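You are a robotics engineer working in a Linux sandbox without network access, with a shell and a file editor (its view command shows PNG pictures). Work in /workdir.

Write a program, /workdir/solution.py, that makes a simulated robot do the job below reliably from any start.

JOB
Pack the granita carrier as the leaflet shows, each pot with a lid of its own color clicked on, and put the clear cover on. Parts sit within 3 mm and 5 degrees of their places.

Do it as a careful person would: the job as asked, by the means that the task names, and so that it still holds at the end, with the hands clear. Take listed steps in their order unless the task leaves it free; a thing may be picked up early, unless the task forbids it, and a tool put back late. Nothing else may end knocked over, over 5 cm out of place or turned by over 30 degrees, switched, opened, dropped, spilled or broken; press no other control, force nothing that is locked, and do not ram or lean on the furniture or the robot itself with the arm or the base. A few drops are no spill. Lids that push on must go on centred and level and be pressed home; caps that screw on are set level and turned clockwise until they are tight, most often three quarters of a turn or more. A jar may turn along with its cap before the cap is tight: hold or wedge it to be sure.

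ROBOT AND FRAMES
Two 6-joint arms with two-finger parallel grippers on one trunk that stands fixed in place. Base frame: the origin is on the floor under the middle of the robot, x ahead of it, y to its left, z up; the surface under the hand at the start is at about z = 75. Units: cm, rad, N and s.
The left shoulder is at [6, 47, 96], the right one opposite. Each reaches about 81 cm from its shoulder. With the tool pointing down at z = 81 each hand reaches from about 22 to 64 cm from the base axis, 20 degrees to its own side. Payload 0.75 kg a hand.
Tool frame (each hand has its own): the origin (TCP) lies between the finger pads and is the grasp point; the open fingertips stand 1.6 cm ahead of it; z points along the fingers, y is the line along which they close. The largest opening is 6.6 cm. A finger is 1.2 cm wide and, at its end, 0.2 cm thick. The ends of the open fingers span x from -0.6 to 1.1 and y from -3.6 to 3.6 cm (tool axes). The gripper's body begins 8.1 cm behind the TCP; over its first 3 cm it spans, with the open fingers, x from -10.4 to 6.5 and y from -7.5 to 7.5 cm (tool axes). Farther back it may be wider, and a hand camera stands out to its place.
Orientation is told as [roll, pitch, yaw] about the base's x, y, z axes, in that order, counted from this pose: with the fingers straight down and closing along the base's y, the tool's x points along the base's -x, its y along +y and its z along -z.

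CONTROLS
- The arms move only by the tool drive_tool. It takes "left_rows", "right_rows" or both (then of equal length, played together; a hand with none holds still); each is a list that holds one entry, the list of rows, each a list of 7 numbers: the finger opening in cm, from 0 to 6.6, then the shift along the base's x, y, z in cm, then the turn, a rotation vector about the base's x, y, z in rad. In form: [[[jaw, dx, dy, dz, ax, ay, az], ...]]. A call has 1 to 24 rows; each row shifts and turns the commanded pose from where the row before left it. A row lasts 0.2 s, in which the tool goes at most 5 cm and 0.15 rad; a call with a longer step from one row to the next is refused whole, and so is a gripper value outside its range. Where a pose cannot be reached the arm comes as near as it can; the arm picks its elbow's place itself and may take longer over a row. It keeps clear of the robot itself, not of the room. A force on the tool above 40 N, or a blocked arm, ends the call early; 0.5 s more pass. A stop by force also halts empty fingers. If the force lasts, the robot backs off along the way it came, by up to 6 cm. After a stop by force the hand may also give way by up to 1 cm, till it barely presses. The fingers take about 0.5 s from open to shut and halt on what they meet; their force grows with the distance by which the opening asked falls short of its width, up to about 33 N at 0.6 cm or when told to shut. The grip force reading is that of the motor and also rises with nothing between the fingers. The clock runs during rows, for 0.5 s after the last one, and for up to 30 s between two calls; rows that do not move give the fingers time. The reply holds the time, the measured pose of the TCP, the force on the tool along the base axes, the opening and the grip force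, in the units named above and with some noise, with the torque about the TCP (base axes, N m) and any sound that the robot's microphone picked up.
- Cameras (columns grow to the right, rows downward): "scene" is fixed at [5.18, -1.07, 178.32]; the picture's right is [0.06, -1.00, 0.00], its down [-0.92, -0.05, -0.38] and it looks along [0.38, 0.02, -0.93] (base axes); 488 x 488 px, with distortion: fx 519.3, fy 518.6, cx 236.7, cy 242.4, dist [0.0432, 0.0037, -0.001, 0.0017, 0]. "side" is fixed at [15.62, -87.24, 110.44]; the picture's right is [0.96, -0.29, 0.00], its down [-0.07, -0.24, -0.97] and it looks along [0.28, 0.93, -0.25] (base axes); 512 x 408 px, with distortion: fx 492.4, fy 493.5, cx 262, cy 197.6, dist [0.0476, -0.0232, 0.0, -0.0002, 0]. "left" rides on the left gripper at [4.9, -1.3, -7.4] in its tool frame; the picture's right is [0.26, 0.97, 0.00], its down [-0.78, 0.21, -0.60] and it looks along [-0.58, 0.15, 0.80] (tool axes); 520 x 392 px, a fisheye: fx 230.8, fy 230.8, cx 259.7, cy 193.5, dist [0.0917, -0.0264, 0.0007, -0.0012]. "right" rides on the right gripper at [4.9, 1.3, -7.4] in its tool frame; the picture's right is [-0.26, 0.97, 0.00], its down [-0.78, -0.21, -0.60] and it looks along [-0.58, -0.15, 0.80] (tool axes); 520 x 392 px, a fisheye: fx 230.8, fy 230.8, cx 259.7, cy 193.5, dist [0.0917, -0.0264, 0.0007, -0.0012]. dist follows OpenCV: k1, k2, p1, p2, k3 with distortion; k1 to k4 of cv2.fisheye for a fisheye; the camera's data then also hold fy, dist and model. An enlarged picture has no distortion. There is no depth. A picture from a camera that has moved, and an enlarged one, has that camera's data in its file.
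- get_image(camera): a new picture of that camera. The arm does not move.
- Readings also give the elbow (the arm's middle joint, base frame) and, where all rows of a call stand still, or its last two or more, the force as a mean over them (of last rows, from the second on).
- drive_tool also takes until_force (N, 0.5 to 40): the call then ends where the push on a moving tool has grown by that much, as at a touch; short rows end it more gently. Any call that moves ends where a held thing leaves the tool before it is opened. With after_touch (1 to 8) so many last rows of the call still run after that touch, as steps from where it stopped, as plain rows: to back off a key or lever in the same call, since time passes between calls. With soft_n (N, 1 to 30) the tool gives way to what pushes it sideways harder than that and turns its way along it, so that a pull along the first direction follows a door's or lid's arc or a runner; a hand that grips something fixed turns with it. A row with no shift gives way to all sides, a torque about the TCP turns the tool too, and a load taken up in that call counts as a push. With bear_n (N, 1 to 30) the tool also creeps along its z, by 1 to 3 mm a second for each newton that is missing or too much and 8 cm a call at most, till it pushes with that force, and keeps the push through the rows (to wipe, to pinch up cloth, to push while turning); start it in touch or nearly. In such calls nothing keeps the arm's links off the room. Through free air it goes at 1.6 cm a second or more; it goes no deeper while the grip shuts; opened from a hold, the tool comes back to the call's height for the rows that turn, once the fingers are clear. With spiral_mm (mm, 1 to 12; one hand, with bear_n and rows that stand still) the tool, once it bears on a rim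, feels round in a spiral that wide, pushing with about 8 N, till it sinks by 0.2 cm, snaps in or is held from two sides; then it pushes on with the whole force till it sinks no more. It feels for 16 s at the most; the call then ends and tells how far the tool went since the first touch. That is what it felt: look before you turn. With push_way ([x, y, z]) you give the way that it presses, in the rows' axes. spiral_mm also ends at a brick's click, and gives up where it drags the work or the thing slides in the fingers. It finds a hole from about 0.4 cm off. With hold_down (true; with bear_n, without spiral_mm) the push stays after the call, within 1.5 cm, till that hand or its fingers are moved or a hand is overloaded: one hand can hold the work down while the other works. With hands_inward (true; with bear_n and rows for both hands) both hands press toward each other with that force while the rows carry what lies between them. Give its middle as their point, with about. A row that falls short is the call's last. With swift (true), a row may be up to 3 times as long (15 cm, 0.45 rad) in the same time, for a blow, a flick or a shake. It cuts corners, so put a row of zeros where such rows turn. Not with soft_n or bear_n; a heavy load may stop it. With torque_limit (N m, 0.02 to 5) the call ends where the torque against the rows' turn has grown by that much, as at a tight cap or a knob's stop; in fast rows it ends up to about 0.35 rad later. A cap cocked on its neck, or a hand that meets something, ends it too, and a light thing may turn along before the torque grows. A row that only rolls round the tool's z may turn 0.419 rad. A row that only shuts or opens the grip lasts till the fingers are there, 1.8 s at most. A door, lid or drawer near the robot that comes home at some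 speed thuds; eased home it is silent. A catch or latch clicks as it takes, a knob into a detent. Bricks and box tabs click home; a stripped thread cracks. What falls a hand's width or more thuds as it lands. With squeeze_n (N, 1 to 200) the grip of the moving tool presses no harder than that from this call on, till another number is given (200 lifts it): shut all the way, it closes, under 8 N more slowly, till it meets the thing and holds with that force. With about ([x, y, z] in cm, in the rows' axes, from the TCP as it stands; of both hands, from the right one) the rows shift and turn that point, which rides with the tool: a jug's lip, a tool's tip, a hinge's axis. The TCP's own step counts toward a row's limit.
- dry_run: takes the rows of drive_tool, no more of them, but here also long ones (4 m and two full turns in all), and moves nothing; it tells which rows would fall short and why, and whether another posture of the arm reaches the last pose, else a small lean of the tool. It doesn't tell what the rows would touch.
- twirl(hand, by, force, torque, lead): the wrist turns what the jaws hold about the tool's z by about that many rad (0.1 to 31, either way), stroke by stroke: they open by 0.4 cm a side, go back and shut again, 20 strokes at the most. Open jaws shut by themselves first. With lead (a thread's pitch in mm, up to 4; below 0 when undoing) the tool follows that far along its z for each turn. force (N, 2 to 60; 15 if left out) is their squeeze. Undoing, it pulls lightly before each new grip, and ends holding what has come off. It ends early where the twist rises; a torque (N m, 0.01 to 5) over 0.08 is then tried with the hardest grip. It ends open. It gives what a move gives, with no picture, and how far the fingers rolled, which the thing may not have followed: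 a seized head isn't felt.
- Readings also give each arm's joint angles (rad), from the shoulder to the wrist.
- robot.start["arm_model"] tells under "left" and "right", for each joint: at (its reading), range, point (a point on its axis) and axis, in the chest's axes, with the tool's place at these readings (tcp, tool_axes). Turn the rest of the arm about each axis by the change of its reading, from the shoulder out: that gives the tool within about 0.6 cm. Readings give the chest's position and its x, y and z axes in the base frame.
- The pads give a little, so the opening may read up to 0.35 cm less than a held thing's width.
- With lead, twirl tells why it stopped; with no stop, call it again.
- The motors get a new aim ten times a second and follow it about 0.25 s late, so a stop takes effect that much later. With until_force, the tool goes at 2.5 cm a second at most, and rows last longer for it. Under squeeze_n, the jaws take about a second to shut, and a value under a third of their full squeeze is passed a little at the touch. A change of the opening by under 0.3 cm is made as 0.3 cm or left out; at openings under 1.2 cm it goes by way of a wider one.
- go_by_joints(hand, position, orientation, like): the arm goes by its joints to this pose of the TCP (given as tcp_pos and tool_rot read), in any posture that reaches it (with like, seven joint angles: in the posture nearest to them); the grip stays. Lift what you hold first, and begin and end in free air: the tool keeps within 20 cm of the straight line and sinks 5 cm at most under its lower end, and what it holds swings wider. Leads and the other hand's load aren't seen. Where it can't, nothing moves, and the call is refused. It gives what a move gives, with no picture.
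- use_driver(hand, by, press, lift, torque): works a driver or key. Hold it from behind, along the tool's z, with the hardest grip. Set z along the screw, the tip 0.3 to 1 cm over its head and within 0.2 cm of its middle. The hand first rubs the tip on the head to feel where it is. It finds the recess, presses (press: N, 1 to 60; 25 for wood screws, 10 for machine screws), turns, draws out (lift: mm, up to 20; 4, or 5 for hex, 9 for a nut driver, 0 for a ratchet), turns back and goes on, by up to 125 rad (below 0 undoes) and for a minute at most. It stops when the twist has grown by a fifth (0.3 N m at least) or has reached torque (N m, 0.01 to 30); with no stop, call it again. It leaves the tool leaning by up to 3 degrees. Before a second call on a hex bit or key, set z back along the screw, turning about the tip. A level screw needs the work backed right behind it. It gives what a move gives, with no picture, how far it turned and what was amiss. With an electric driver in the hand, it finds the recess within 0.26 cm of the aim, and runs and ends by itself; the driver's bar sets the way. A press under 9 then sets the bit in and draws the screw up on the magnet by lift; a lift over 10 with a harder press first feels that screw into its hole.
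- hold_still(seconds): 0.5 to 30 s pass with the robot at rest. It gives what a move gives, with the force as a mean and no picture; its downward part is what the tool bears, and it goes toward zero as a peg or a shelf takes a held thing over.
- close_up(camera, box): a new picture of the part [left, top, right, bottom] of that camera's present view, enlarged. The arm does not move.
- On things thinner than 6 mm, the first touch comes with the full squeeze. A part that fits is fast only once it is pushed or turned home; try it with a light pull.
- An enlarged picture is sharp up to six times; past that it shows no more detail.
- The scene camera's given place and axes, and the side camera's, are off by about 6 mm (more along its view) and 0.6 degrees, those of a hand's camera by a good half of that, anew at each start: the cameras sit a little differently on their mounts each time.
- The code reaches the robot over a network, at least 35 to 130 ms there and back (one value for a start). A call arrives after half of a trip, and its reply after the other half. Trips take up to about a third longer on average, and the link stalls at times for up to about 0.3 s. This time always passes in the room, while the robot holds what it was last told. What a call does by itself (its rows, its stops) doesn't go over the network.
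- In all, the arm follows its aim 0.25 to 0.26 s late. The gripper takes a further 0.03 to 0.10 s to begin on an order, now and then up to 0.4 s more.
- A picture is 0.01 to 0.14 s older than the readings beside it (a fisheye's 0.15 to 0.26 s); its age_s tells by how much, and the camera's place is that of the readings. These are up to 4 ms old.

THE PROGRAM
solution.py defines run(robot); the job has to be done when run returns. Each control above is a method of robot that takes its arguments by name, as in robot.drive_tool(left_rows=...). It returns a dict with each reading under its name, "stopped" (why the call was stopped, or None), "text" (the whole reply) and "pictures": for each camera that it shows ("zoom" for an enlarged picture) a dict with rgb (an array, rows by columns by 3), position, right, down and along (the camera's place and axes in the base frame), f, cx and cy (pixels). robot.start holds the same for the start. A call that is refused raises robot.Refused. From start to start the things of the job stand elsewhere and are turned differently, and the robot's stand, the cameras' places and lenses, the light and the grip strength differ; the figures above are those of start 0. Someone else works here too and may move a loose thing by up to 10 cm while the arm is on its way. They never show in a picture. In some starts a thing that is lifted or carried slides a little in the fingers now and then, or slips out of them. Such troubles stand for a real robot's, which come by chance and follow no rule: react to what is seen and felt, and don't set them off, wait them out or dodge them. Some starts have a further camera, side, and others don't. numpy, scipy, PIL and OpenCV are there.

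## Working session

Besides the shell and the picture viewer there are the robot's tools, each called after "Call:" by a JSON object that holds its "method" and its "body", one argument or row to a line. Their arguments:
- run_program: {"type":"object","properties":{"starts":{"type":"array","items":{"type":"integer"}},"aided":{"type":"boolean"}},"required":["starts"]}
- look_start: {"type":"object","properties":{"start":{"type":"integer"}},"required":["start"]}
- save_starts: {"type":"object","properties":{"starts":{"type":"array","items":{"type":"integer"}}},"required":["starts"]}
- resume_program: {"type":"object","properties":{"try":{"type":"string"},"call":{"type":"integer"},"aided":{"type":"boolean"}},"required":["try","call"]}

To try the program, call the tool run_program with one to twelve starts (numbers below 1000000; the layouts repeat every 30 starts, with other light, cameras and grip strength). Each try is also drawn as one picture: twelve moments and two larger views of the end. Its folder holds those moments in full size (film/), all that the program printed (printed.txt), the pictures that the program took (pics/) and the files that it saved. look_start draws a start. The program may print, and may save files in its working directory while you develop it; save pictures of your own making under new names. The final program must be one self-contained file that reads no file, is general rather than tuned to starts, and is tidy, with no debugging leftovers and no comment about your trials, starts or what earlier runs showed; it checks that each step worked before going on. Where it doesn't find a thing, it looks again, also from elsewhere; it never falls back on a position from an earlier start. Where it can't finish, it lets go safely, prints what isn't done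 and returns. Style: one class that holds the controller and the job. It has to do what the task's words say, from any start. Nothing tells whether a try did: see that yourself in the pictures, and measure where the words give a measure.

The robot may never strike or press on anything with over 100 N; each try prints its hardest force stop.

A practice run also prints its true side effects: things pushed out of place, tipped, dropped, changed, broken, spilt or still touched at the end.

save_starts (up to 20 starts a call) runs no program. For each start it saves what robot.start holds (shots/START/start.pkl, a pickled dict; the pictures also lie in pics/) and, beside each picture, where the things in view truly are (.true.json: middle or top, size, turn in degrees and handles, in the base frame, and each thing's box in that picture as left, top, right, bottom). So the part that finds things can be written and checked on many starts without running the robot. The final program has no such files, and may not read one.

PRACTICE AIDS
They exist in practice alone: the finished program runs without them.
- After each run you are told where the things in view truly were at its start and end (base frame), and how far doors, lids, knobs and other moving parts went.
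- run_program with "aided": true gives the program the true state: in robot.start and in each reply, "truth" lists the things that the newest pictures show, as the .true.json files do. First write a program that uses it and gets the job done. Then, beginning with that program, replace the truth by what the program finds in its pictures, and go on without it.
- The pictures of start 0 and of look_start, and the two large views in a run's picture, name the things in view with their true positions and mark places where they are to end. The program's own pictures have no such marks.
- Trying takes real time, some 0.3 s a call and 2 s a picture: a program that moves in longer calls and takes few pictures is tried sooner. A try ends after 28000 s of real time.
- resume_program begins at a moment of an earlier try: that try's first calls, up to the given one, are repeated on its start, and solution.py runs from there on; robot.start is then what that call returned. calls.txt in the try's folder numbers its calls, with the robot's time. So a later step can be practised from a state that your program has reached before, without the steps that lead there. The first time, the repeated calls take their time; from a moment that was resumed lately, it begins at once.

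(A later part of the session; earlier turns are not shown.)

```bash
cd /workdir && cat src/d_vision.py src/e_search.py
```

```text
# ----------------------------------------------------------------------------
# Cameras, and fitting the outlines of shapes to their pictures
# ----------------------------------------------------------------------------

def camera_pose(picture):
    T = np.eye(4)
    T[:3, :3] = Rotation.from_matrix(np.c_[picture["right"], picture["down"], picture["along"]]).as_matrix()
    T[:3, 3] = picture["position"]
    return T


def make_view(picture, camera):
    rgb = picture["rgb"].astype(np.float32)
    return Record(camera=camera, rgb=rgb, size=np.array(rgb.shape[1::-1]), dist=picture.get("dist"),
                  focal=np.array([picture["f"], picture.get("fy", picture["f"])]),
                  centre=np.array([picture["cx"], picture["cy"]]), fisheye=picture.get("model") == "fisheye",
                  tint=None, hues=None, only=None)


def fisheye_radius(k, angle):
    return angle * np.polyval([k[3], k[2], k[1], k[0], 1], angle ** 2)


def distorted(k, xy):
    x, y = xy[..., 0], xy[..., 1]
    r2 = np.minimum(x * x + y * y, 1.0)
    gain = np.polyval([k[4], k[1], k[0], 1], r2)
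    return np.stack([x * gain + 2 * k[2] * x * y + k[3] * (r2 + 2 * x * x),
                     y * gain + 2 * k[3] * x * y + k[2] * (r2 + 2 * y * y)], -1)


def project(view, points):
    """Pixels of points that are given in the camera's frame."""
    if view.fisheye:
        r = np.maximum(norm(points[..., :2]), 1e-9)
        angle = np.minimum(np.arctan2(r, points[..., 2]), 1.6)
        xy = points[..., :2] * (fisheye_radius(view.dist, angle) / r)[..., None]
    else:
        xy = points[..., :2] / np.maximum(points[..., 2:], 1e-3)
        if view.dist is not None:
            xy = distorted(view.dist, xy)
    return xy * view.focal + view.centre


def pixels(view, points):
    return project(view, apply(inverse(world(view.camera)), points))


def sight(view, uv):
    """Unit rays, in the base frame, through pixels."""
    xy = (uv - view.centre) / view.focal
    if view.fisheye:
        r, table = np.maximum(norm(xy), 1e-9), np.linspace(0, 1.6, 400)
        angle = np.interp(r, fisheye_radius(view.dist, table), table)
        rays = np.c_[xy * (np.sin(angle) / r)[:, None], np.cos(angle)]
    else:
        ideal = xy
        for _ in range(0 if view.dist is None else 4):
            ideal = ideal + xy - distorted(view.dist, ideal)
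        rays = np.c_[ideal, np.ones(len(xy))]
    return rays / norm(rays)[:, None] @ world(view.camera)[:3, :3].T


def in_picture(view, uv, margin=3):
    inside = ((uv > margin) & (uv < view.size - 1 - margin)).all(-1)
    return inside & (norm((uv - view.centre) / view.focal) < 1.12) if view.fisheye else inside


def outline(view, thing, things):
    """The visible outline points of a thing, with the change of colour that is expected across each."""
    T, eye = world(thing), world(view.camera)[:3, 3]
    local_eye = apply(inverse(T), eye)
    rows = []
    for part in thing.shape:
        facing = np.einsum("nki,ni->nk", part.faces, local_eye - part.points) > 0
        rim = facing[:, 0] != facing[:, 1]
        rows.append(np.c_[part.points[rim], part.tangents[rim], part.faces[rim].sum(1), np.full(rim.sum(), part.paint)])
    rows = np.vstack(rows)
    rows = rows[in_picture(view, pixels(view, apply(T, rows[:, :3])))]
    uv, along, out = (pixels(view, apply(T, rows[:, :3] + step)) for step in (0, 0.01 * rows[:, 3:6], 0.01 * rows[:, 6:9]))
    normal = (along - uv)[:, ::-1] * [1, -1]
    normal *= (np.sign(((out - uv) * normal).sum(1)) / np.maximum(norm(normal), 1e-9))[:, None]
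    reach = norm(apply(T, rows[:, :3]) - eye)
    probes = np.vstack([uv + offset * normal for offset in (-2.0, -0.3, 0.3, 2.5)])
    depth, paint, owner = (a.reshape(4, -1) for a in cast(things, eye, sight(view, probes)))
    own = [t is thing for t in things].index(True)
    keep = ((owner[1] == own) & (paint[0] == rows[:, 9]) & (paint[1] == rows[:, 9]) & (paint[2] == paint[3])
            & (depth[1] > reach - 0.6) & (depth[2] > reach - 0.15))
    change = LOG_PAINT[paint[2]] - LOG_PAINT[paint[1]]
    change -= 0.6 * change.mean(1, keepdims=True)
    keep &= norm(change) > 0.2
    return rows[keep, :3], uv[keep], normal[keep], change[keep]


def trace(view, thing, things, reach, most=500):
    """For outline points of a thing: the best three edges that the picture has across each."""
    found = outline(view, thing, things)
    chosen = np.linspace(0, len(found[0]) - 1, min(most, len(found[0]))).astype(int)
    points, uv, normal, change = (a[chosen] for a in found)
    if not len(points):
        return None
    steps = np.arange(-reach - 3, reach + 3.01, 0.5)
    grid = uv[:, None] + steps[:, None] * normal[:, None]
    side = (normal[:, ::-1] * [1, -1])[:, None]
    colours = sum(cv2.remap(view.rgb, (grid + k * side).astype(np.float32), None, cv2.INTER_LINEAR,
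                            borderMode=cv2.BORDER_REPLICATE) for k in (-1, 0, 1)) / 3
    slope = 2 * gaussian_filter1d(colours, 1.6, axis=1, order=1)
    log_slope = slope / (gaussian_filter1d(colours, 4.0, axis=1) + 12)
    log_slope -= 0.6 * log_slope.mean(2, keepdims=True)
    size = norm(change)[:, None]
    response = np.einsum("nkc,nc->nk", log_slope, change) / size
    likeness = np.clip(response / (norm(log_slope) + 1e-6), 0, 1)
    quality = np.clip(response / size / 0.14, 0, 1) * likeness ** 3
    strength = norm(gaussian_filter1d(colours ** 2, 1.6, axis=1, order=1)) * (response > 0) * likeness
    left, mid, right = strength[:, :-2], strength[:, 1:-1], strength[:, 2:]
    peak = (mid > left) & (mid >= right) & in_picture(view, grid[:, 1:-1], 1) & (abs(steps[1:-1]) <= reach + 1)
    score = np.where(peak & (quality[:, 1:-1] > 0.2), quality[:, 1:-1], 0)
    offset = steps[1:-1] + 0.25 * (left - right) / np.minimum(left - 2 * mid + right, -1e-6)
    best = np.argsort(-score * (1 - 0.3 * abs(steps[1:-1]) / reach), axis=1)[:, :3]
    score, offset = np.take_along_axis(score, best, 1), np.take_along_axis(offset, best, 1)
    distance = norm(apply(world(thing), points).mean(0) - world(view.camera)[:3, 3])
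    return Record(view=view, thing=thing, points=points, normal=normal, score=score,
                  near=max(1.2, 0.06 * view.focal[0] / distance),
                  across=(uv * normal).sum(1)[:, None] + np.where(score > 0, offset, 0))


def misfit(edges, free):
    """Distances (px) from outline points to their edges, and the derivatives by the free frames."""
    view, T = edges.view, world(edges.thing)
    eye = world(view.camera)
    points = apply(T, edges.points)
    local = apply(inverse(eye), points)
    level = (project(view, local + 0.002 * np.r_[np.zeros((1, 3)), np.eye(3)][:, None]) * edges.normal).sum(2)
    gradient = (level[1:] - level[0]).T / 0.002 @ eye[:3, :3].T
    J = np.zeros((len(points), 6 * len(free)))
    for k, (node, _) in enumerate(free):
        sign = among(node, chain(edges.thing)) - among(node, chain(view.camera))
        if sign:
            N = world(node)
            moment = np.cross(points - N[:3, 3], gradient)
            J[:, 6 * k:6 * k + 6] = sign * np.c_[gradient @ N[:3, :3], moment @ N[:3, :3]]
    return edges.across - level[0][:, None], J


def fit(views, targets, things, free, reaches=(12, 5, 3)):
    """Moves the free frames, each within its spread, till the targets' outlines lie on the pictures' edges.

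    Returns the information matrix of the frames and, per target, how much of its outline was found.
    """
    origins = [node.T.copy() for node, _ in free]
    prior = np.diag(np.concatenate([1 / np.maximum(sigma, 1e-5) ** 2 for _, sigma in free]))
    for reach in reaches:
        traces = [edges for view in views for thing in targets
                  if among(thing, view.only or things) and (edges := trace(view, thing, view.only or things, reach))]
        for width in np.geomspace(0.6 * reach, max(0.2 * reach, 0.7), 5):
            H = prior.copy()
            g = prior @ np.concatenate([twist(inverse(node.T) @ T) for (node, _), T in zip(free, origins)])
            for edges in traces:
                error, J = misfit(edges, free)
                belief = edges.score * np.exp(-0.5 * (error / width) ** 2)
                belief /= belief.sum(1, keepdims=True) + 0.15
                weight = 1 / (1.0 + 0.5 * width ** 2)
                H += weight * J.T @ (J * belief.sum(1)[:, None])
                g += weight * J.T @ (belief * error).sum(1)
            step = np.linalg.solve(H, g).reshape(-1, 6)
            for (node, _), move in zip(free, step):
                node.T = node.T @ pose(move[:3], move[3:])
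    tally = np.zeros((len(targets), 2))
    for edges in traces:
        close = (abs(misfit(edges, free)[0]) < edges.near) & (edges.score > 0)
        tally[[t is edges.thing for t in targets].index(True)] += close.any(1).sum(), len(close)
    return Record(information=H, found=tally[:, 0], share=tally[:, 0] / np.maximum(tally[:, 1], 1), traces=traces)



# ----------------------------------------------------------------------------
# Finding things by their colours
# ----------------------------------------------------------------------------

GRID = 0.4
AREA = np.stack(np.meshgrid(np.arange(16, 96, GRID), np.arange(-62, 56, GRID), indexing="ij"), -1)


def chroma(logs):
    return (logs[..., 0] - logs[..., 2]) / 2 ** 0.5 + 1j * (logs @ [-1, 2, -1]) / 6 ** 0.5


def table_tint(view):
    """The colour that the grey table has in a picture: the commonest bright and nearly neutral one."""
    spots = AREA[25:130:2, 50:235:2].reshape(-1, 2)
    uv = pixels(view, np.c_[spots, np.full(len(spots), TABLE)])
    colours = view.rgb[tuple(uv[in_picture(view, uv)].round().astype(int).T[::-1])]
    if len(colours) < 50:
        return np.array(PAINT["table"], float)
    colours = colours[colours.sum(1) >= np.percentile(colours.sum(1), 40)]
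    tints = chroma(np.log(colours + 12))
    samples = tints[::len(tints) // 60 + 1]
    alike = abs(tints - samples[:, None]) < 0.05
    return np.median(colours[alike[np.argmax(alike.sum(1) * np.maximum(0.45 - abs(samples), 0.01))]], 0)


def hues(view):
    """Per pixel the paint whose hue it has, or 0 where it is white, grey or black."""
    if view.hues is None:
        balanced = cv2.GaussianBlur(view.rgb, (0, 0), 0.7) * PAINT["table"] / view.tint
        tint = chroma(np.log(balanced + 12))
        nearest = abs(np.angle(tint[..., None] / chroma(LOG_PAINT[FIRST_HUE:]))).argmin(2)
        view.hues = np.where(abs(tint) > 0.19, nearest + FIRST_HUE, 0)
    return view.hues


def footprint(corners, yaw):
    """A matched filter: what lies inside the outline counts, and what lies just round it counts against."""
    size = int(norm(corners).max() / GRID) + 5
    inside = np.zeros((2 * size + 1,) * 2, np.uint8)
    turned_corners = corners @ pose(turn=(0, 0, yaw))[:2, :2].T / GRID + size
    cv2.fillConvexPoly(inside, cv2.convexHull((16 * turned_corners[:, ::-1]).round().astype(np.int32)), 1, shift=4)
    around = cv2.dilate(inside, disc(1.3)) - inside
    return (inside / inside.sum() - 0.7 * around / around.sum()).astype(np.float32)


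def disc(radius):
    return cv2.getStructuringElement(cv2.MORPH_ELLIPSE, (2 * int(radius / GRID) + 1,) * 2)


def guesses(view, thing, others, most, rest=np.eye(4)):
    """Poses on the table, likeliest first, at which the picture has the thing's colour in about its outline."""
    printed = thing.name == "leaflet"
    corners = apply(rest, np.vstack([part.vertices for part in thing.shape if PAINTS[part.paint] == thing.paint]))
    middle = (corners.min(0) + corners.max(0)) / 2
    mask = np.isin(hues(view), [PAINTS.index(paint) for paint in (("blue", "teal", *FLAVOURS) if printed else [thing.paint])])
    expected = cast(others, world(view.camera)[:3, 3], sight(view, np.c_[columns, rows].astype(float)))[1]
    mask[rows, columns] = expected != hues(view)[rows, columns]
    levels = middle[2] + np.ptp(corners[:, 2]) * np.array([0] if printed else [-0.2, 0.5])
    maps = [pixels(view, np.dstack([AREA, np.full(AREA.shape[:2], TABLE + z)])).astype(np.float32) for z in levels]
    seen = np.mean([cv2.remap(mask.astype(np.float32), uv, None, cv2.INTER_LINEAR) for uv in maps], 0)
    if thing.paint == "wood":
        expanse = cv2.blur(seen, (int(15 / GRID),) * 2) > 0.8
        seen[cv2.dilate(expanse.astype(np.uint8), disc(9)) > 0] *= 0.3
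    if printed:
        yaws = np.arange(-130, -49, 10) * DEG
    else:
        yaws = np.zeros(1) if thing.period == 0 and tilt_of(rest) < 0.1 else np.arange(0, 180, 7.5) * DEG
    scores = np.array([cv2.filter2D(seen, -1, footprint((corners - middle)[:, :2], yaw)) for yaw in yaws])
    best, found = scores.max(0), []
    while len(found) < most and best.max() > 0.2:
        i, j = np.unravel_index(best.argmax(), best.shape)
        for half_turn in (0, np.pi) if thing.period > np.pi and not printed else (0,):
            found.append(planar(*AREA[i, j], TABLE, yaws[scores[:, i, j].argmax()] + half_turn)
                         @ pose((-middle[0], -middle[1], 0)) @ rest)
        best[norm(AREA - AREA[i, j]) < 0.5 * np.ptp(corners[:, :2], axis=0).max()] = 0
    return found


def judge(view, thing, things):
    """How well the picture's colours bear a thing out.

    match: the share of its visible colour that is right; spill: the share of its surround that has its colour
    for no other reason; visible and shown: the share of it, and the pixels of it, that are in view.
    """
    eye, (low, high) = world(view.camera)[:3, 3], bounds([part for part in thing.shape if part.paint >= FIRST_HUE])
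    uv = pixels(view, apply(world(thing), list(itertools.product(*zip(low - 0.8, high + 0.8)))))
    first, last = np.maximum(uv.min(0), -view.size / 2), np.minimum(uv.max(0), 1.5 * view.size)
    step = max(np.sqrt(np.prod(np.maximum(last - first, 1)) / 3000), 0.7)
    grid = np.stack(np.meshgrid(*[np.arange(a, max(b, a + 1), step) for a, b in zip(first, last)]), -1)
    uv = grid.reshape(-1, 2)
    rays = sight(view, uv)
    depth, own, _ = cast([thing], eye, rays)
    behind, without, _ = cast([other for other in things if other is not thing], eye, rays)
    inside = in_picture(view, uv)
    seen = hues(view)[tuple(np.where(inside[:, None], uv, 0).round().astype(int).T[::-1])]
    coloured = own >= FIRST_HUE
    near = cv2.dilate(coloured.reshape(grid.shape[:2]).astype(np.uint8), np.ones((7, 7), np.uint8)).ravel() > 0
    shown = coloured & inside & (depth < behind)
    around = near & ~coloured & inside & (without != PAINTS.index(thing.paint))
    return Record(match=(seen == own)[shown].sum() / max(shown.sum(), 1),
                  spill=(seen == PAINTS.index(thing.paint))[around].sum() / max(around.sum(), 1),
                  visible=shown.sum() / max(coloured.sum(), 1), shown=shown.sum() * step ** 2)


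def read_layout(view, leaflet):
    """The colours that the leaflet's picture from above shows in the carrier's cells."""
    layout = []
    for x, y in CELLS:
        spots = [on_leaflet(x + dx, y + dy) for dx, dy in itertools.product((-1.2, 0, 1.2), repeat=2)]
        uv = np.clip(pixels(view, apply(world(leaflet), spots)), 0, view.size - 1).round().astype(int)
        layout.append(PAINTS[np.bincount(hues(view)[uv[:, 1], uv[:, 0]]).argmax()])
    return layout
```

```bash
cd /workdir && cat src/f_paths.py src/g_control.py src/h_looking.py
```

```text
# ----------------------------------------------------------------------------
# Paths
# ----------------------------------------------------------------------------

FRICTION_PLAY = np.array([3.2, 14, 7, 2.8, 3, 3]) / 1000
SAG = np.array([0, -19, -6, 0, -2, 0]) / 1000
LEVER = np.array([1, 1, 1, 10, 10, 10])
FINE_LEVER = np.array([1, 1, 1, 7, 7, 7])


# Views of the carrier for calibration: turn from the shoulder's bearing, lean, distance back, height
LOOKOUTS = ((0, 15, 14, 19), (0, 0, 17, 12), (-45, 10, 11, 15), (-35, 35, 12, 12), (0, 35, 10, 11),
            (40, 30, 10, 11), (45, 10, 14, 14))
FULL_REACH = 59.4


def within_reach(shoulder, T, reach=57.5):
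    """The tool pose, drawn level toward the shoulder as far as is needed to reach it."""
    away = wrist_of(T) - shoulder
    excess = max(norm(away[:2]) - np.sqrt(max(reach ** 2 - away[2] ** 2, 0)), 0)
    return pose(np.r_[-excess * away[:2] / norm(away[:2]), 0]) @ T


def unrolled(T, bearing):
    """The tool pose, turned about the vertical so that its wrist needs no roll for an arm that has this bearing."""
    return pose(turn=(0, 0, bearing - yaw_of(T @ pose(turn=(0, 0, np.pi / 2))) + np.pi / 2)) @ T


def half_way(shoulder, A, B, detour):
    """A pose between two others, nearer to the shoulder, in which the wrist is not rolled."""
    wrist = (wrist_of(A) + wrist_of(B)) / 2
    bearing = np.arctan2(*(wrist - shoulder)[1::-1])
    T = unrolled(A, bearing)
    T[:3, 3] = wrist - detour * np.array([np.cos(bearing), np.sin(bearing), 0]) + HAND_LENGTH * T[:3, 2]
    return T


def sweep(waypoints, pitch):
    """Tool poses along a path on which the wrist goes straight from each waypoint to the next."""
    poses = [waypoints[0]]
    for A, B in zip(waypoints, waypoints[1:]):
        shift, turn = wrist_of(B) - wrist_of(A), gap(A, B)[3:]
        count = int(max(norm(B[:3, 3] - A[:3, 3]) / pitch, norm(turn) / (0.035 * pitch))) + 1
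        for share in np.arange(1, count + 1) / count:
            T = pose(turn=share * turn) @ A
            T[:3, 3] = wrist_of(A) + share * shift + HAND_LENGTH * T[:3, 2]
            poses.append(T)
    return np.array(poses)


def grips_of(thing):
    """The ways to hold a thing: tool poses in its frame, leaning along its length, and what each costs."""
    if is_held(thing):
        return inverse(thing.T)[None], np.zeros(1)
    grips, costs = [], []
    for lean, spot in itertools.product(np.arange(0, 61, 7.5) * DEG, thing.spots):
        T = pose((-spot, 0, 0)) @ leaning(0, lean) @ pose(-PAD)
        grips.append(raised(T, thing.tips - apply(T, finger_tip(1)[0].vertices)[:, 2].min()))
        costs.append(0.5 * (lean / (45 * DEG)) ** 2 + 0.2 * (spot / 6) ** 2)
    return np.array(grips), np.array(costs)


def turns_of(thing):
    """The turns about its own axis that leave a thing as it looks."""
    return np.array([pose(turn=(0, 0, yaw)) for yaw in np.arange(0, 2 * np.pi - 1e-6, thing.period or 10 * DEG)])


def posture_cost(arm, tools, lift):
    """How awkward tool poses, and a straight lift from them, are for an arm; infinite where it can't do them."""
    q = joints_for(arm.shoulder, tools) - arm.offsets
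    away = wrist_of(tools) - arm.shoulder
    stretch = np.maximum(norm(away), norm(away + (0, 0, lift)))
    cost = (np.maximum(stretch - 52, 0) / 7) ** 2 + 0.05 * (q[..., 3] ** 2 + q[..., 5] ** 2) + 3 * np.maximum(0.6 - q[..., 4], 0)
    able = (stretch < FULL_REACH) & (q > JOINT_LOW).all(-1) & (q < JOINT_HIGH).all(-1) & (q[..., 4] > 0.25)
    return np.where(able, cost, np.inf)


def hold_costs(arm, thing, T, opening, lift, obstacles):
    """For each grip of a thing at pose T: the least cost over the thing's turns, and the turn that has it."""
    tools = (T @ turns_of(thing))[None] @ grips_of(thing)[0][:, None]
    cost = posture_cost(arm, tools, lift)
    able = np.isfinite(cost)
    if able.any() and obstacles:
        room = clearance(tools[able], hand_points(opening), obstacles, 1.2)
        room = np.minimum(room, clearance(raised(tools[able], 3), hand_points(opening)[::2], obstacles, 1.2))
        cost[able] += np.where(room > 0.15, 2 * (1 - room / 1.2) ** 2, np.inf)
    return cost.min(1), turns_of(thing)[cost.argmin(1)]


class Failed(Exception):
    """A step did not work out."""


class Packer:
    """Controls both arms and packs the carrier."""

    def __init__(self, robot):
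        self.robot = robot
        self.arms = [self.make_arm("left", 1), self.make_arm("right", -1)]
        self.scene = self.make_camera("scene")
        self.things = [make_thing(*sort) for sort in STOCK]
        self.carrier, self.rack, self.leaflet = self.things[:3]
        self.things += [make_thing(name, None, planar(x, y, 1.2), self.rack) for name, x, y in RACK_SLOTS]
        self.clicked = False
        self.take_readings(robot.start)
        for arm in self.arms:
            arm.aim = forward(arm.shoulder, arm.q)

    # ------------------------------------------------------------------------
    # The arms
    # ------------------------------------------------------------------------

    def make_camera(self, name, tool=None):
        picture = self.robot.start["pictures"][name]
        camera = frame((inverse(tool.T) if tool else np.eye(4)) @ camera_pose(picture), tool, name=name, tint=None)
        camera.lens = make_view(picture, camera)
        return camera

    def make_arm(self, hand, side):
        tool = frame(self.read_pose(self.robot.start, hand), shape=hand_body(), hand=hand)
        return Record(hand=hand, side=side, shoulder=np.array([6.0, 47.0 * side, 96.0]), tool=tool,
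                      camera=self.make_camera(hand, tool), offsets=np.zeros(6), fix=np.eye(4), jaw=6.6, held=None, parked=False,
                      bias=SAG.copy(), sightings=[],
                      tips=[frame(np.eye(4), tool, shape=finger_tip(s)) for s in SIGNS],
                      roots=[frame(np.eye(4), tool, shape=finger_root(s)) for s in SIGNS],
                      limbs=[frame(np.eye(4), shape=limb(30.0)) for _ in range(2)])

    @staticmethod
    def read_pose(reply, hand):
        T = pose(reply[hand + "_tcp_pos"])
        T[:3, :3] = Rotation.from_euler("xyz", reply[hand + "_tool_rot"]).as_matrix() @ np.diag([-1, 1, -1])
        return T

    def take_readings(self, reply):
        for arm in self.arms:
            arm.q = np.delete(reply[arm.hand + "_joint angles"], 2) * [-arm.side, 1, 1, -arm.side, 1, -arm.side]
            arm.width = min(reply[arm.hand + "_gripper_width"], 6.6)
            arm.force = np.array(reply[arm.hand + "_contact_force"])
            self.place_arm(arm, self.read_pose(reply, arm.hand))

    @staticmethod
    def place_arm(arm, reading):
        """Sets the arm's model from the tool pose that its motors tell."""
        for _ in range(2):
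            J = jacobian(arm.shoulder, arm.q) * LEVER[:, None]
            error = gap(forward(arm.shoulder, arm.q), reading) * LEVER
            arm.q = arm.q + np.linalg.solve(J.T @ J + 0.5 * np.eye(6), J.T @ error)
        joints = links(arm.shoulder, arm.q + arm.offsets)
        arm.reckoned = joints[-1] @ inverse(forward(arm.shoulder, arm.q)) @ reading
        arm.tool.T = arm.fix @ arm.reckoned
        arm.limbs[0].T, arm.limbs[1].T = joints[1] @ pose(turn=(0, 0.2, 0)), joints[2]
        for s, tip, root in zip(SIGNS, arm.tips, arm.roots):
            tip.T = root.T = pose((0, s * arm.width / 2, 0))

    def drive(self, arm, poses, jaw=None, **options):
        """Sends the motors' aim through tool poses. Returns why it was stopped, or None."""
        arm.jaw = arm.jaw if jaw is None else float(jaw)
        rows = []
        for step in map(gap, [arm.aim, *poses], poses):
            count = int(max(norm(step[:3]) / 4.9, norm(step[3:]) / 0.147)) + 1
            rows += [[arm.jaw, *(step / count).tolist()]] * count
        for first in range(0, len(rows), 24):
            reply = self.robot.drive_tool(**{arm.hand + "_rows": [rows[first:first + 24]]}, **options)
            self.take_readings(reply)
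            self.clicked |= "click" in reply["text"]
            if reply["stopped"]:
                arm.aim = forward(arm.shoulder, arm.q)
                return reply["stopped"]
        arm.aim = poses[-1]
        return None

    @staticmethod
    def lag(arm):
        return joints_for(arm.shoulder, arm.aim) - arm.q

    def note_lag(self, arm, sense):
        """A joint rests anywhere within its friction's play round the bias, and at the edge if it has just moved."""
        lag = self.lag(arm)
        arm.bias = np.where(sense, lag - sense * FRICTION_PLAY, np.clip(arm.bias, lag - FRICTION_PLAY, lag + FRICTION_PLAY))

    def move(self, arm, waypoints, speed=3.0, **options):
        """Moves the tool through poses, by at most so many cm a row, leading each joint by its lag."""
        path = joints_for(arm.shoulder, inverse(arm.fix) @ sweep([arm.tool.T, *waypoints], speed)) - arm.offsets
        start, slack, aims = arm.q, self.lag(arm) - arm.bias, []
        for previous, q in zip(path, path[1:]):
            slack = np.clip(slack + 30 * (q - previous), -FRICTION_PLAY, FRICTION_PLAY)
            aims.append(forward(arm.shoulder, q + arm.bias + slack))
        stopped = self.drive(arm, aims + aims[-1:], **options)
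        if not stopped:
            recent = arm.q - start if len(path) < 4 else path[-1] - path[-3]
            self.note_lag(arm, np.where(abs(recent) > 0.003, np.sign(recent), 0))
        return stopped

    def nudge(self, arm, shift, point=PAD, **options):
        """Shifts a point of the tool a little. The aim is not turned, since the motors take turns in coarse steps."""
        J = jacobian(arm.shoulder, arm.q)
        lead = np.linalg.solve(J.T @ J + 1e-4 * np.eye(6), J[:3].T)
        effect = J[:3] + np.cross(J[3:].T, arm.tool.T[:3, :3] @ point).T
        start, slack, step = arm.q, self.lag(arm) - arm.bias, np.zeros(3)
        for _ in range(60):
            pull = slack + lead @ step
            step += 0.6 * (shift - effect @ (pull - np.clip(pull, -FRICTION_PLAY, FRICTION_PLAY)))
        stopped = self.drive(arm, [pose(step) @ arm.aim] * 2, **options)
        if not stopped:
            moved = arm.q - start
            sense = np.where((abs(moved) > 0.25 * FRICTION_PLAY) & (moved * (lead @ step) > 0), np.sign(moved), 0)
            self.note_lag(arm, sense)
        return stopped

    def set_jaw(self, arm, opening, rows=2, **options):
        return self.drive(arm, [arm.aim] * rows, jaw=np.clip(opening, 0, 6.6), **options)

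    def relax(self, arm):
        """Takes the push off whatever the hand touches."""
        self.drive(arm, [forward(arm.shoulder, arm.q + arm.bias)] * 2)

    def obstacles(self, *but):
        """The things that stand about, except some and what rides on those."""
        moving = [*but, *(arm.tool for arm in self.arms)]
        return [thing for thing in self.things if not any(among(node, moving) for node in chain(thing))]

    def route(self, arm, goal):
        """Waypoints to a tool pose: up, across with room to spare, and down."""
        start, obstacles = arm.tool.T, self.obstacles()
        points = hand_points(round(arm.jaw, 1))
        if arm.held:
            points = np.r_[points, apply(arm.held.T, arm.held.points)]
        options = []
        for detour, rise in itertools.product((0, 8, 20), (0, 2, 4, 6, 9, 12, 16)):
            top = max(start[2, 3], goal[2, 3]) + rise
            across = [within_reach(arm.shoulder, raised(T, top - T[2, 3]), FULL_REACH - 0.3) for T in (start, goal)]
            if detour:
                across.insert(1, half_way(arm.shoulder, *across, detour))
            poses = sweep(across, 2.0)
            q = joints_for(arm.shoulder, poses) - arm.offsets
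            if abs(np.diff(q, axis=0)).max() < 0.5 and (q > JOINT_LOW).all() and (q < JOINT_HIGH).all():
                lowest = (poses[:, 2, :3] @ points.T + poses[:, 2, 3:]).min() - TABLE
                options.append((min(clearance(poses, points, obstacles).min(), lowest), across))
                if options[-1][0] > 1.8:
                    break
        room, across = max(options, key=lambda option: option[0], default=(-1, None))
        if room < 0.2:
            raise Failed("there is no free way for the arm")
        return [T for T, previous in zip(across + [goal], [start] + across) if norm(gap(previous, T) * LEVER) > 0.05] or [goal]

    def travel(self, arm, goal):
        for other in self.arms:
            if other is not arm:
                self.park(other)
        arm.parked = False
        if stopped := self.move(arm, self.route(arm, goal)):
            raise Failed(f"the {arm.hand} arm was stopped on its way: {stopped}")
        arm.tool.T, arm.fix = arm.reckoned, np.eye(4)

    def park(self, arm):
        """Takes a hand out to its side, with its load upright. Going there by the joints also tells the motors' aim exactly."""
        if arm.parked:
            return
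        T = pose((24.0, 50.0 * arm.side, 108.0)) @ leaning(0, 0)
        if arm.held:
            T[:3, :3] = unrolled(arm.tool.T, 0)[:3, :3]
            T[:3, 3] = (26.0, 50.0 * arm.side, 122.0) + HAND_LENGTH * T[:3, 2]
        if not self.carrier.lost or arm.tool.T[2, 3] < TABLE + 18:
            self.move(arm, self.route(arm, T), 3.0 if arm.held else 4.5)
        try:
            angles = Rotation.from_matrix(T[:3, :3] @ np.diag([-1, 1, -1])).as_euler("xyz")
            self.take_readings(self.robot.go_by_joints(hand=arm.hand, position=T[:3, 3].tolist(), orientation=angles.tolist()))
            arm.aim, arm.bias = T, SAG.copy()
            self.note_lag(arm, np.zeros(6))
        except self.robot.Refused:
            self.move(arm, [T])
        arm.parked = True

    # ------------------------------------------------------------------------
    # Looking
    # ------------------------------------------------------------------------

    def picture(self, camera):
        view = make_view(self.robot.get_image(camera=camera.name)["pictures"][camera.name], camera)
        view.tint = camera.tint = table_tint(view) if camera.tint is None else camera.tint
        return view

    def zoom(self, camera, points, margin=1.25):
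        """An enlarged picture of the part of a camera's view that holds some points."""
        lens = camera.lens
        uv = np.clip(pixels(lens, points), 0, lens.size)
        half = np.clip(margin * np.ptp(uv, axis=0).max() / 2, lens.size[0] / 12, lens.size.min() / 2)
        middle = np.clip((uv.min(0) + uv.max(0)) / 2, half, lens.size - half)
        box = [int(round(edge)) for edge in np.r_[middle - half, middle + half]]
        view = make_view(self.robot.close_up(camera=camera.name, box=box)["pictures"]["zoom"], camera)
        view.tint = camera.tint
        return view

    def in_sight(self, *more):
        """All that can hide something from a camera."""
        parts = [part for arm in self.arms for part in (arm.tool, *arm.tips, *arm.roots, *arm.limbs)]
        return self.things + parts + [thing for thing in more if not among(thing, self.things)]

    def place_on_table(self, view, thing, T, reaches):
        """Fits a thing that stands on the table at about a pose to a view, and rates the outcome from 0 to 1."""
        thing.T, things = T, self.in_sight()
        result = fit([view], [thing], things, [(thing, spread([1.5, 1.5, 0], [0, 0, 10 * (thing.period > 0)]))], reaches)
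        if thing.name == "leaflet":
            rating = result.share[0] * (0.2 + 0.8 * (sorted(read_layout(view, thing)) == sorted(2 * FLAVOURS)))
        else:
            colours = judge(view, thing, things)
            rating = colours.match * (1 - colours.spill) * result.share[0] * min(1, colours.visible / 0.5)
        return Record(T=thing.T, rating=rating, corners=mark(thing))

    def seek(self, view, thing):
        """Looks in a view for a lost thing, and makes sure of it in an enlarged picture."""
        options = [self.place_on_table(view, thing, T, (6, 3)) for T in guesses(view, thing, self.in_sight(), 5)]
        options.sort(key=lambda option: -option.rating)
        best = Record(T=NOWHERE, rating=0.3)
        while options and best.rating < 0.55 and options[0].rating > 0.05:
            close = [one for one in options if norm(one.corners.mean(0) - options[0].corners.mean(0)) < 3.5]
            options = [one for one in options if not among(one, close)]
            detail = self.zoom(view.camera, np.vstack([one.corners for one in close]))
            best = max([best] + [self.place_on_table(detail, thing, one.T, (20, 10, 5, 3)) for one in close],
                       key=lambda option: option.rating)
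        thing.T, thing.lost = best.T, best.T is NOWHERE
        self.note("seek", label(thing), best.rating, best.T[:2, 3], yaw_of(best.T) / DEG)

    def missed(self, view):
        """The things on the table that a view shows to be gone from their places."""
        things = self.in_sight()
        standing = [thing for thing in self.things if not (thing.parent or thing.lost or thing is self.leaflet)]
        colours = [(thing, judge(view, thing, things)) for thing in standing]
        return [thing for thing, seen in colours if seen.shown > 40 and seen.visible > 0.2 and seen.match < 0.45]

    def views_of_table(self):
        """Views in which to look for things: from the scene camera, and then from each hand."""
        for arm in self.arms:
            self.park(arm)
        yield self.picture(self.scene)
        yield self.picture(self.scene)
        for arm, (x, y) in itertools.product(self.arms, ((30, 30), (42, 12))):
            if not arm.held:
                self.travel(arm, pose((x, y * arm.side, TABLE + 22)) @ leaning(-0.5 * arm.side, 15 * DEG))
                yield self.picture(arm.camera)

    def survey(self):
        """Makes sure where everything stands, and looks for what is lost or has been moved."""
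        for view in self.views_of_table():
            for thing in self.missed(view) if view.camera is self.scene else ():
                thing.T, thing.lost = NOWHERE, True
            for thing in self.things:
                if thing.lost:
                    self.seek(view, thing)
            lost = [label(thing) for thing in self.things if thing.lost]
            if not lost:
                return
        raise Failed("not found: " + ", ".join(lost))

    def all_of(self, name, colour=None):
        return [thing for thing in self.things if thing.name == name and colour in (None, thing.colour)]

    def find_fingers(self, arm):
        """Finds how the hand's camera sits on its mount, from its pictures of the fingertips."""
        views, tips = [], []
        for opening in (3.0, 6.6):
            self.set_jaw(arm, opening, 4)
            ends = apply(arm.tool.T, [(0, s * 5, z) for s in SIGNS for z in (-2, 2)])
            views.append(self.zoom(arm.camera, ends, 1.1))
            tips.append([frame(part.T, arm.tool, shape=part.shape) for part in arm.tips + arm.roots])
        for view, parts in zip(views, tips):
            view.only = parts
        result = fit(views, tips[0][:2] + tips[1][:2], [], [(arm.camera, spread(0.35, 0.4))], (25, 14, 8, 4))
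        return result

    def sight_carrier(self, arm):
        """Measures where the hand's camera truly is, against the carrier."""
        view, things, believed = self.picture(arm.camera), self.in_sight(), arm.tool.T
        starts = [believed]
        if len(arm.sightings) < 2:
            others = [thing for thing in things if thing is not self.carrier]
            starts += [self.carrier.T @ inverse(T) @ believed for T in guesses(view, self.carrier, others, 1)
                       if abs(wrapped(yaw_of(T) - yaw_of(self.carrier.T))) < 0.5]
        outcomes = []
        for arm.tool.T in starts:
            fit([view], [self.carrier], things, [(arm.tool, spread(1.0, 4))], (30, 20, 12, 5, 3))
            result = fit([view], [self.carrier], things, [(arm.camera, spread(0, 0)), (arm.tool, spread(3, 10))], (3,))
            outcomes.append(Record(q=arm.q, tool=inverse(self.carrier.T) @ arm.tool.T, share=result.share[0],
                                   information=result.information[6:, 6:], mount=arm.camera.T))
        arm.tool.T = believed
        return max(outcomes, key=lambda outcome: outcome.share)

    def calibrate(self, arm):
        """Finds by how much each joint's reading is off, from views of the carrier in different postures."""
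        arm.sightings = []
        for turn, lean, back, height in LOOKOUTS:
            spot = self.carrier.T[:3, 3]
            heading = np.arctan2(*(spot - arm.shoulder)[1::-1]) + arm.side * turn * DEG
            T = pose(spot + (-back * np.cos(heading), -back * np.sin(heading), height)) @ leaning(heading, lean * DEG)
            self.travel(arm, within_reach(arm.shoulder, T))
            sighting = self.sight_carrier(arm)
            if sighting.share > 0.5:
                arm.sightings.append(sighting)
                self.solve_offsets()

    def solve_offsets(self):
        """The joints' offsets, the cameras' mounts and the carrier's place that best explain all sightings."""
        scale = np.r_[1.5, 1.5, 1.5 * DEG, np.tile(np.r_[np.full(6, 1.5 * DEG), spread(0.04, 0.15)], 2)]
        origin = self.carrier.T

        def misfits(x):
            values = x * scale
            carrier = nudged(origin, np.r_[values[:2], 0, 0, 0, values[2]])
            rows = [x]
            for arm, own in zip(self.arms, values[3:].reshape(2, 12)):
                for seen in arm.sightings:
                    tool = forward(arm.shoulder, seen.q + own[:6]) @ pose(own[6:9], own[9:])
                    doubt = np.linalg.inv(seen.information) + np.diag(spread(0.05, 0.15) ** 2)
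                    rows.append(np.linalg.solve(np.linalg.cholesky(doubt), twist(inverse(carrier @ seen.tool) @ tool)))
            return np.concatenate(rows)

        result = least_squares(misfits, np.zeros(len(scale)), loss="soft_l1", f_scale=2.0, max_nfev=25)
        values = result.x * scale
        self.carrier.T = nudged(origin, np.r_[values[:2], 0, 0, 0, values[2]])
        for arm, own in zip(self.arms, values[3:].reshape(2, 12)):
            arm.offsets = own[:6]
            self.place_arm(arm, forward(arm.shoulder, arm.q))
        self.debug = values, result.fun[len(scale):].reshape(-1, 6)

    def tie_scene(self, before):
        """Corrects the scene camera, and all that it found, now that the hands have told where the carrier is."""
        shift = self.carrier.T @ inverse(before)
        self.scene.T = shift @ self.scene.T
        view = self.zoom(self.scene, mark(self.carrier))
        fit([view], [self.carrier], self.in_sight(), [(self.scene, spread(0.7, 0.7))], (8, 4, 3))
        view = self.picture(self.scene)
        for thing in self.things:
            if thing.parent is None and thing is not self.carrier:
                self.place_on_table(view, thing, shift @ thing.T, (4, 3))

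    def observe(self, arm, targets, free, from_above=None, reaches=(12, 6, 3)):
        """Looks with a hand's camera, and at some points with the scene camera; corrects the hand and the free frames."""
        views = [self.picture(arm.camera)] + ([] if from_above is None else [self.zoom(self.scene, from_above)])
        arm.tool.T = arm.reckoned
        result = fit(views, targets, self.in_sight(), [(arm.tool, spread(0.15, 0.35)), *free], reaches)
        arm.fix = arm.tool.T @ inverse(arm.reckoned)
        result.views = views
        return result
```

```bash
cd /workdir && cat src/i_planning.py src/j_handling.py src/k_job.py
```

```text
    # ------------------------------------------------------------------------
    # Planning: which hand takes which thing how, and whether by way of a spot that both hands reach
    # ------------------------------------------------------------------------

    def costs_at(self, thing, T, opening, lift):
        """Per arm and grip, what it costs to hold a thing at a pose, and how the thing is then turned."""
        obstacles = [other for other in self.obstacles(thing) if other.name in ("leaflet", "carrier", "cover", "rack")
                     or norm(world(other)[:2, 3] - T[:2, 3]) < 28]
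        costs, turns = zip(*(hold_costs(arm, thing, T, opening, lift, obstacles) for arm in self.arms))
        return Record(cost=np.array(costs), turns=np.array(turns), opening=opening)

    def entries(self, thing, seat):
        """The poses in which a thing can be let go for its seat: upright, or for a slab tilted in the pocket's mouth."""
        yield seat
        for tilt in (8, 14, 20) if thing.name in ("spoon packet", "freezer pack") else ():
            side = np.sign(apply(inverse(world(seat)), (0, 0, TABLE))[1])
            edge = (0, side * thing.width / 2, 0)
            mouth = pose(np.add(edge, (0, side * (0.07 - 0.55 * np.tan(tilt * DEG)), 2.45)), (-side * tilt * DEG, 0, 0))
            yield make_seat(seat.T @ mouth @ pose(np.negative(edge)), seat.parent, 0.75, cost=0.5 + tilt / 20, home=seat)

    def free_spots(self, thing, near=None):
        """Seats on the table, among the other things, where one can be put down: first those that both hands reach."""
        if "divider" in thing.name:
            slots = [make_seat(planar(x, y, 1.2), self.rack, 0.75) for name, x, y in RACK_SLOTS if name == thing.name]
            others = [world(other)[:3, 3] for other in self.all_of(thing.name)]
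            return [slot for slot in slots if norm(others - world(slot)[:3, 3]).min() > 1.5]
        obstacles = self.obstacles(thing)
        border = ConvexHull(self.footprints).equations
        spots = AREA[::4, ::4].reshape(-1, 2)
        spots = spots[(spots @ border[:, :2].T + border[:, 2]).max(1) < -0.5]
        far = np.max([norm(spots - arm.shoulder[:2]) for arm in ([near] if near else self.arms)], 0)
        spots, far = spots[far < 76], far[far < 76]
        chosen = []
        for yaw in np.arange(0, np.pi, np.pi / 6) if thing.period else [0]:
            poses = np.array([planar(x, y, TABLE, yaw) for x, y in spots])
            room = clearance(poses, thing.points[thing.points[:, 2] < 3][::2], obstacles, 3.0)
            cost = np.where(room > 0.9, np.maximum(far, 56) / 4 - room, np.inf)
            for _ in range(2 if thing.period else 7):
                if np.isfinite(cost.min()):
                    chosen.append(make_seat(poses[cost.argmin()]))
                    cost[norm(spots - spots[cost.argmin()]) < 3.5] = np.inf
        return chosen

    def starts(self, things):
        """What it costs to take each of some things; one that is held costs nothing in that hand."""
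        for thing in things:
            if is_held(thing):
                cost = np.array([[0 if arm.held is thing else np.inf] for arm in self.arms])
                yield thing, Record(cost=cost, turns=np.tile(np.eye(4), (2, 1, 1, 1)))
            else:
                yield thing, self.costs_at(thing, world(thing), openings(thing)[1], 3)

    def cheapest(self, thing, here, there, end, extra):
        """The leg with the best hand and grip, from the costs at both its ends."""
        grips, costs = grips_of(thing)
        total = here.cost + there.cost + costs + extra
        hand, grip = np.unravel_index(total.argmin(), total.shape)
        return Record(cost=total.min(), thing=thing, arm=self.arms[hand], end=end, grip=grips[grip],
                      turn=here.turns[hand, grip], end_turn=there.turns[hand, grip])

    def plan(self, things, seat, spare=()):
        """The cheapest way for one of some like things toward a seat: the next leg, which may end on a relay spot."""
        def finishes(thing):
            return [(end, self.costs_at(thing, world(end), narrow, end.depth + 1)) for end in self.entries(thing, seat)]

        sample, (narrow, wide) = things[0], openings(things[0])
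        starts, ends = list(self.starts(things)), finishes(sample)
        best = min((self.cheapest(thing, here, there, end, end.cost) for thing, here in starts for end, there in ends),
                   key=lambda leg: leg.cost)
        if best.cost > (np.finfo(float).max if is_held(sample) else 2.8):
            twin = make_thing(sample.name, sample.colour) if is_held(sample) else sample
            ends = finishes(twin) if is_held(sample) else ends
            for spot in self.free_spots(sample) + list(spare):
                between = self.costs_at(twin, world(spot), wide, spot.depth + 2)
                rest = min(self.cheapest(twin, between, there, end, end.cost).cost for end, there in ends)
                if is_held(sample):
                    between = self.costs_at(sample, world(spot), wide, spot.depth + 2)
                for thing, here in starts:
                    leg = self.cheapest(thing, here, between, spot, 0.7 * rest + 0.5)
                    if leg.cost < best.cost and not (thing.relayed and np.isfinite(best.cost)):
                        best = leg
        if not np.isfinite(best.cost):
            raise Failed(f"no hand can bring the {label(sample)} to its place")
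        return best

    def seats(self, layout):
        """What goes where, in the leaflet's order. Within a step, the places far from the left hand come first."""
        def seat(name, colour, x, y, z=FLOOR, yaw=0.0, depth=RIM - FLOOR):
            one = make_seat(planar(x, y, z, yaw), self.carrier, depth, name=name, colour=colour)
            one.home = one
            return one

        steps = [[seat("long divider", None, 0, -1.1)],
                 [seat("short divider", None, 3 * s, -1.1, yaw=np.pi / 2) for s in SIGNS],
                 [seat("freezer pack", None, 10.2 * s, -1.1, yaw=np.pi / 2) for s in SIGNS],
                 [seat("spoon packet", None, 0, 6.0)],
                 [seat("pot", colour, *cell) for cell, colour in zip(CELLS, layout)],
                 [seat("lid", colour, *cell, z=FLOOR + LID_SEAT, depth=5.5 - LID_SEAT) for cell, colour in zip(CELLS, layout)],
                 [seat("cover", None, 0, 0, z=LEDGE, depth=RIM - LEDGE)]]
        return [one for step in steps for one in sorted(step, key=lambda one: -norm(world(one)[:3, 3] - self.arms[0].shoulder))]

    # ------------------------------------------------------------------------
    # Taking and placing
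    # ------------------------------------------------------------------------

    def hover(self, arm, T, height):
        return within_reach(arm.shoulder, raised(T, height), FULL_REACH - 0.1)

    def descend(self, arm, goal, point, step, steer=0.6, push=0.5):
        """Lowers a point of the tool in steps, straight above where it is in the goal pose, till it is there or rests.

        It rests when it has stayed behind its aim by push (cm). Returns how far above the goal it is.
        """
        bias, owed = arm.bias, 0.0
        for _ in range(40):
            error = apply(goal, point) - apply(arm.tool.T, point)
            if error[2] > -0.08 or owed > push:
                break
            drop = min(step, 0.2) if owed > 0.2 else np.clip(-error[2], 0.15, step)
            if self.nudge(arm, np.r_[np.clip(steer * error[:2], -0.6 * drop, 0.6 * drop), -drop], point):
                break
            sunk = apply(goal, point)[2] - error[2] - apply(arm.tool.T, point)[2]
            owed = max(0.0, owed + drop - 1.3 * sunk)
            bias = bias if owed > 0.1 else arm.bias
        arm.bias = bias
        return apply(arm.tool.T, point)[2] - apply(goal, point)[2]

    def locate(self, arm, thing):
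        """Finds with the hand's camera exactly where a thing stands that the hand is about to take."""
        base = chain(thing)[-1]
        free = [(base, spread([0.6, 0.6, 0], [0, 0, 4 * (base.period > 0)]))]
        if base is not thing:
            free.append((thing, spread([0.3, 0.05, 0], [4, 0, 0.5]) if thing.period else spread([0.3, 0.3, 0], 0)))
        result = self.observe(arm, [node for node, _ in free], free, reaches=(24, 12, 6, 3))
        if result.share.min() < 0.35 or self.missed(result.views[0]):
            raise Failed(f"the {label(thing)}, or something near it, is not where it was")

    def take(self, leg):
        arm, thing = leg.arm, leg.thing
        thing.T = thing.T @ leg.turn

        def grasp():
            T = world(thing)
            return planar(*apply(T, (0, 0, thing.tips))[:2], T[2, 3], yaw_of(T)) @ leg.grip

        arm.jaw = openings(thing)[1]
        self.travel(arm, self.hover(arm, grasp(), thing.height - thing.tips + 4))
        self.locate(arm, thing)
        self.move(arm, [self.hover(arm, grasp(), thing.height - thing.tips + 0.8)], 1.2)
        self.locate(arm, thing)
        if self.descend(arm, grasp(), PAD, 0.7, 0.8) > 0.5:
            raise Failed(f"the fingers met something beside the {label(thing)}")
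        self.set_jaw(arm, 0, 6, squeeze_n=thing.squeeze)
        offset = apply(inverse(arm.tool.T), apply(grasp(), PAD)) - PAD
        self.note("gripped", offset, arm.width)
        if not self.grips(arm, thing):
            raise Failed(f"the fingers did not close on the {label(thing)}")
        thing.T, thing.parent, arm.held = pose(offset * [1, 0, 1]) @ inverse(leg.grip), arm.tool, thing
        self.move(arm, [self.hover(arm, arm.tool.T, 3.5)], 0.8)

    @staticmethod
    def grips(arm, thing):
        return -min(0.45, 0.6 * thing.width) < arm.width - thing.width < 0.3

    def watch(self, arm, seat):
        """Measures how the held thing lies in the fingers and where the hand is against the seat."""
        thing, base = arm.held, chain(seat)[-1]
        if not self.grips(arm, thing):
            raise Failed(f"the {label(thing)} has slipped out")
        free = [(thing, spread([0.3, 0.08, 0.3], [2, 4, 2 * (thing.period > 0)]))]
        if base is seat:
            result = self.observe(arm, [thing], free, reaches=(20, 10, 5, 3))
        else:
            free.append((base, spread([0.3, 0.3, 0], [0, 0, 1])))
            result = self.observe(arm, [thing, base], free, np.r_[mark(base), mark(thing)], (20, 10, 5, 3))
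        if result.share.min() < 0.35:
            raise Failed(f"the {label(thing)} or its place is not where it should be")

    def align(self, arm, goal, point):
        """Shifts the tool till a point of it is where it is in the goal pose."""
        for _ in range(6):
            error = apply(goal, point) - apply(arm.tool.T, point)
            if norm(error[:2]) < 0.06 and error[2] > -0.2:
                break
            self.nudge(arm, np.r_[0.7 * error[:2], np.clip(0.6 * error[2], -0.4, 0.1)], point)

    @staticmethod
    def goal(leg, height=0.0):
        """The tool pose that holds the thing so far above the end of its leg."""
        return raised(world(leg.end), height) @ leg.end_turn @ inverse(leg.thing.T)

    def insert(self, leg):
        """One attempt to bring the held thing from just above its seat down into it."""
        arm, thing, depth = leg.arm, leg.thing, leg.end.depth

        def error():
            return gap(self.goal(leg) @ thing.T, world(thing))

        self.move(arm, [self.goal(leg, depth + 1.2)], 1.0)
        self.watch(arm, leg.end)
        foot = thing.T[:3, 3]
        self.move(arm, [self.goal(leg, depth + 0.7)], 1.0)
        self.align(arm, self.goal(leg, depth + 0.2), foot)
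        self.note("aligned", error())
        if self.descend(arm, self.goal(leg, max(depth - 0.8, 0)), foot, 0.16, push=0.4) < 0.3:
            self.descend(arm, self.goal(leg, -0.15), foot, 0.45, push=0.4)
        self.note("down", error(), arm.force)
        return error()[2] < (0.7 if thing.name == "lid" else 0.3) and norm(error()[:2]) < 0.3

    def put(self, leg):
        arm, thing, seat = leg.arm, leg.thing, leg.end
        tops = [world(other)[2, 3] + other.height for other in self.obstacles() if among(chain(seat)[-1], chain(other))]
        self.travel(arm, self.hover(arm, self.goal(leg), max([seat.depth + 1, *(tops - world(seat)[2, 3])]) + 1))
        self.watch(arm, seat)
        if seat.parent is None:
            self.move(arm, [self.goal(leg, 1.0)], 1.0)
            placed = self.descend(arm, self.goal(leg, -0.4), thing.T[:3, 3], 0.3, push=0.35) < 0.9
        else:
            for _ in range(4):
                if placed := self.insert(leg):
                    break
                self.move(arm, [raised(arm.tool.T, self.goal(leg, seat.depth + 1.0)[2, 3] - arm.tool.T[2, 3])], 0.6)
        if not placed:
            raise Failed(f"the {label(thing)} did not go down")
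        self.let_go(arm, seat.parent)

    def let_go(self, arm, parent):
        thing = arm.held
        thing.T, thing.parent, arm.held = (inverse(world(parent)) if parent else np.eye(4)) @ world(thing), parent, None
        if parent is None:
            thing.T = planar(*thing.T[:2, 3], TABLE, yaw_of(thing.T))
        self.set_jaw(arm, openings(thing)[0], 4)
        self.move(arm, [self.hover(arm, arm.tool.T, thing.height - thing.tips + 2.5)], 0.8)

    def inspect(self, arm, thing, seat):
        """Measures how a thing has come to lie in its seat. Returns its shift and turn from there."""
        nominal = seat.T @ planar(0, 0, 0, yaw_of(inverse(seat.T) @ thing.T))
        if thing.period:
            nominal = min(seat.T @ turns_of(thing), key=lambda T: norm(gap(T, thing.T)[3:]))
        outcomes = []
        for thing.T in (nominal, thing.T):
            result = self.observe(arm, [thing, self.carrier], [(thing, thing.play)], reaches=(8, 5, 3))
            outcomes.append((result.found[0], thing.T))
        thing.T = max(outcomes, key=lambda outcome: outcome[0])[1]
        self.note("RESULT", gap(nominal, thing.T))
        return gap(nominal, thing.T)

    def press(self, arm, thing, force):
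        """Presses with the shut fingertips on the middle of a thing's top, till it clicks or the force is reached."""
        tip = np.array([0.35, 0, 1.6])
        top = apply(world(thing), (0, 0, thing.height))
        goal = pose(top - apply(arm.tool.T, tip)) @ arm.tool.T
        self.set_jaw(arm, 0, 4, squeeze_n=5)
        self.move(arm, [raised(goal, 0.8)], 0.8)
        self.align(arm, raised(goal, 0.3), tip)
        self.clicked, bias = False, arm.bias
        for _ in range(14):
            error = apply(goal, tip) - apply(arm.tool.T, tip)
            self.nudge(arm, np.r_[np.clip(0.8 * error[:2], -0.2, 0.2), -0.3], tip)
            self.note("press", error * 10, arm.force, self.clicked)
            if self.clicked or arm.force[2] > force:
                break
        arm.bias = bias
        self.relax(arm)
        self.move(arm, [self.hover(arm, goal, 2.5)], 0.8)
        self.set_jaw(arm, 6.6, 3, squeeze_n=200)

    def note(self, *args):
        pass

    # ------------------------------------------------------------------------
    # The job
    # ------------------------------------------------------------------------

    def prepare(self):
        """Finds the things, calibrates the arms on the carrier, and reads the leaflet."""
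        for arm in self.arms:
            self.park(arm)
            self.find_fingers(arm)
        self.survey()
        layout = read_layout(self.zoom(self.scene, mark(self.leaflet)), self.leaflet)
        if sorted(layout) != sorted(2 * FLAVOURS):
            raise Failed("the leaflet can't be read")
        before = self.carrier.T
        for arm in self.arms:
            self.calibrate(arm)
        self.park(arm)
        self.tie_scene(before)
        self.footprints = np.array([thing.T[:2, 3] for thing in self.things if thing.parent is None])
        self.todo = self.seats(layout)

    def recover(self):
        """After a mishap: takes stock of what the hands hold, clears them away and looks at everything anew."""
        for arm in self.arms:
            if arm.held and not self.grips(arm, arm.held):
                vars(arm.held).update(T=NOWHERE, parent=None, lost=True, relayed=False)
                arm.held = None
            if not arm.held and not arm.parked:
                self.set_jaw(arm, max(arm.jaw, arm.width + 0.6), 3)
        self.survey()

    def pack(self, seat):
        """One step toward filling a seat."""
        loose = [thing for thing in self.all_of(seat.name, seat.colour) if not thing.packed]
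        if seat.name == "lid":
            pot = min(self.all_of("pot"), key=lambda pot: norm(pot.T[:2, 3] - seat.T[:2, 3]))
            seat.T = planar(*pot.T[:2, 3], seat.T[2, 3])
        cells = [make_seat(one.T, one.parent, one.depth) for one in self.todo[1:] if one.name == seat.name == "pot"]
        leg = self.plan([thing for thing in loose if is_held(thing)] or loose, seat, cells)
        self.note("leg", label(leg.thing), leg.arm.hand, np.arccos(-leg.grip[2, 2]) / DEG, leg.cost, world(leg.end)[:3, 3])
        if not is_held(leg.thing):
            self.take(leg)
        self.put(leg)
        if leg.end.home is None:
            leg.thing.relayed = True
            return
        self.inspect(leg.arm, leg.thing, seat)
        if seat.name == "lid":
            self.press(leg.arm, leg.thing, 34)
            self.inspect(leg.arm, leg.thing, seat)
        leg.thing.packed = True
        self.todo.pop(0)

    def run(self):
        self.prepare()
        mishaps = 0
        while self.todo:
            try:
                self.pack(self.todo[0])
            except Failed as reason:
                self.note("FAILED", reason)
                mishaps += 1
                if mishaps > 6:
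                    raise
                self.recover()
        for arm in self.arms:
            self.park(arm)
```

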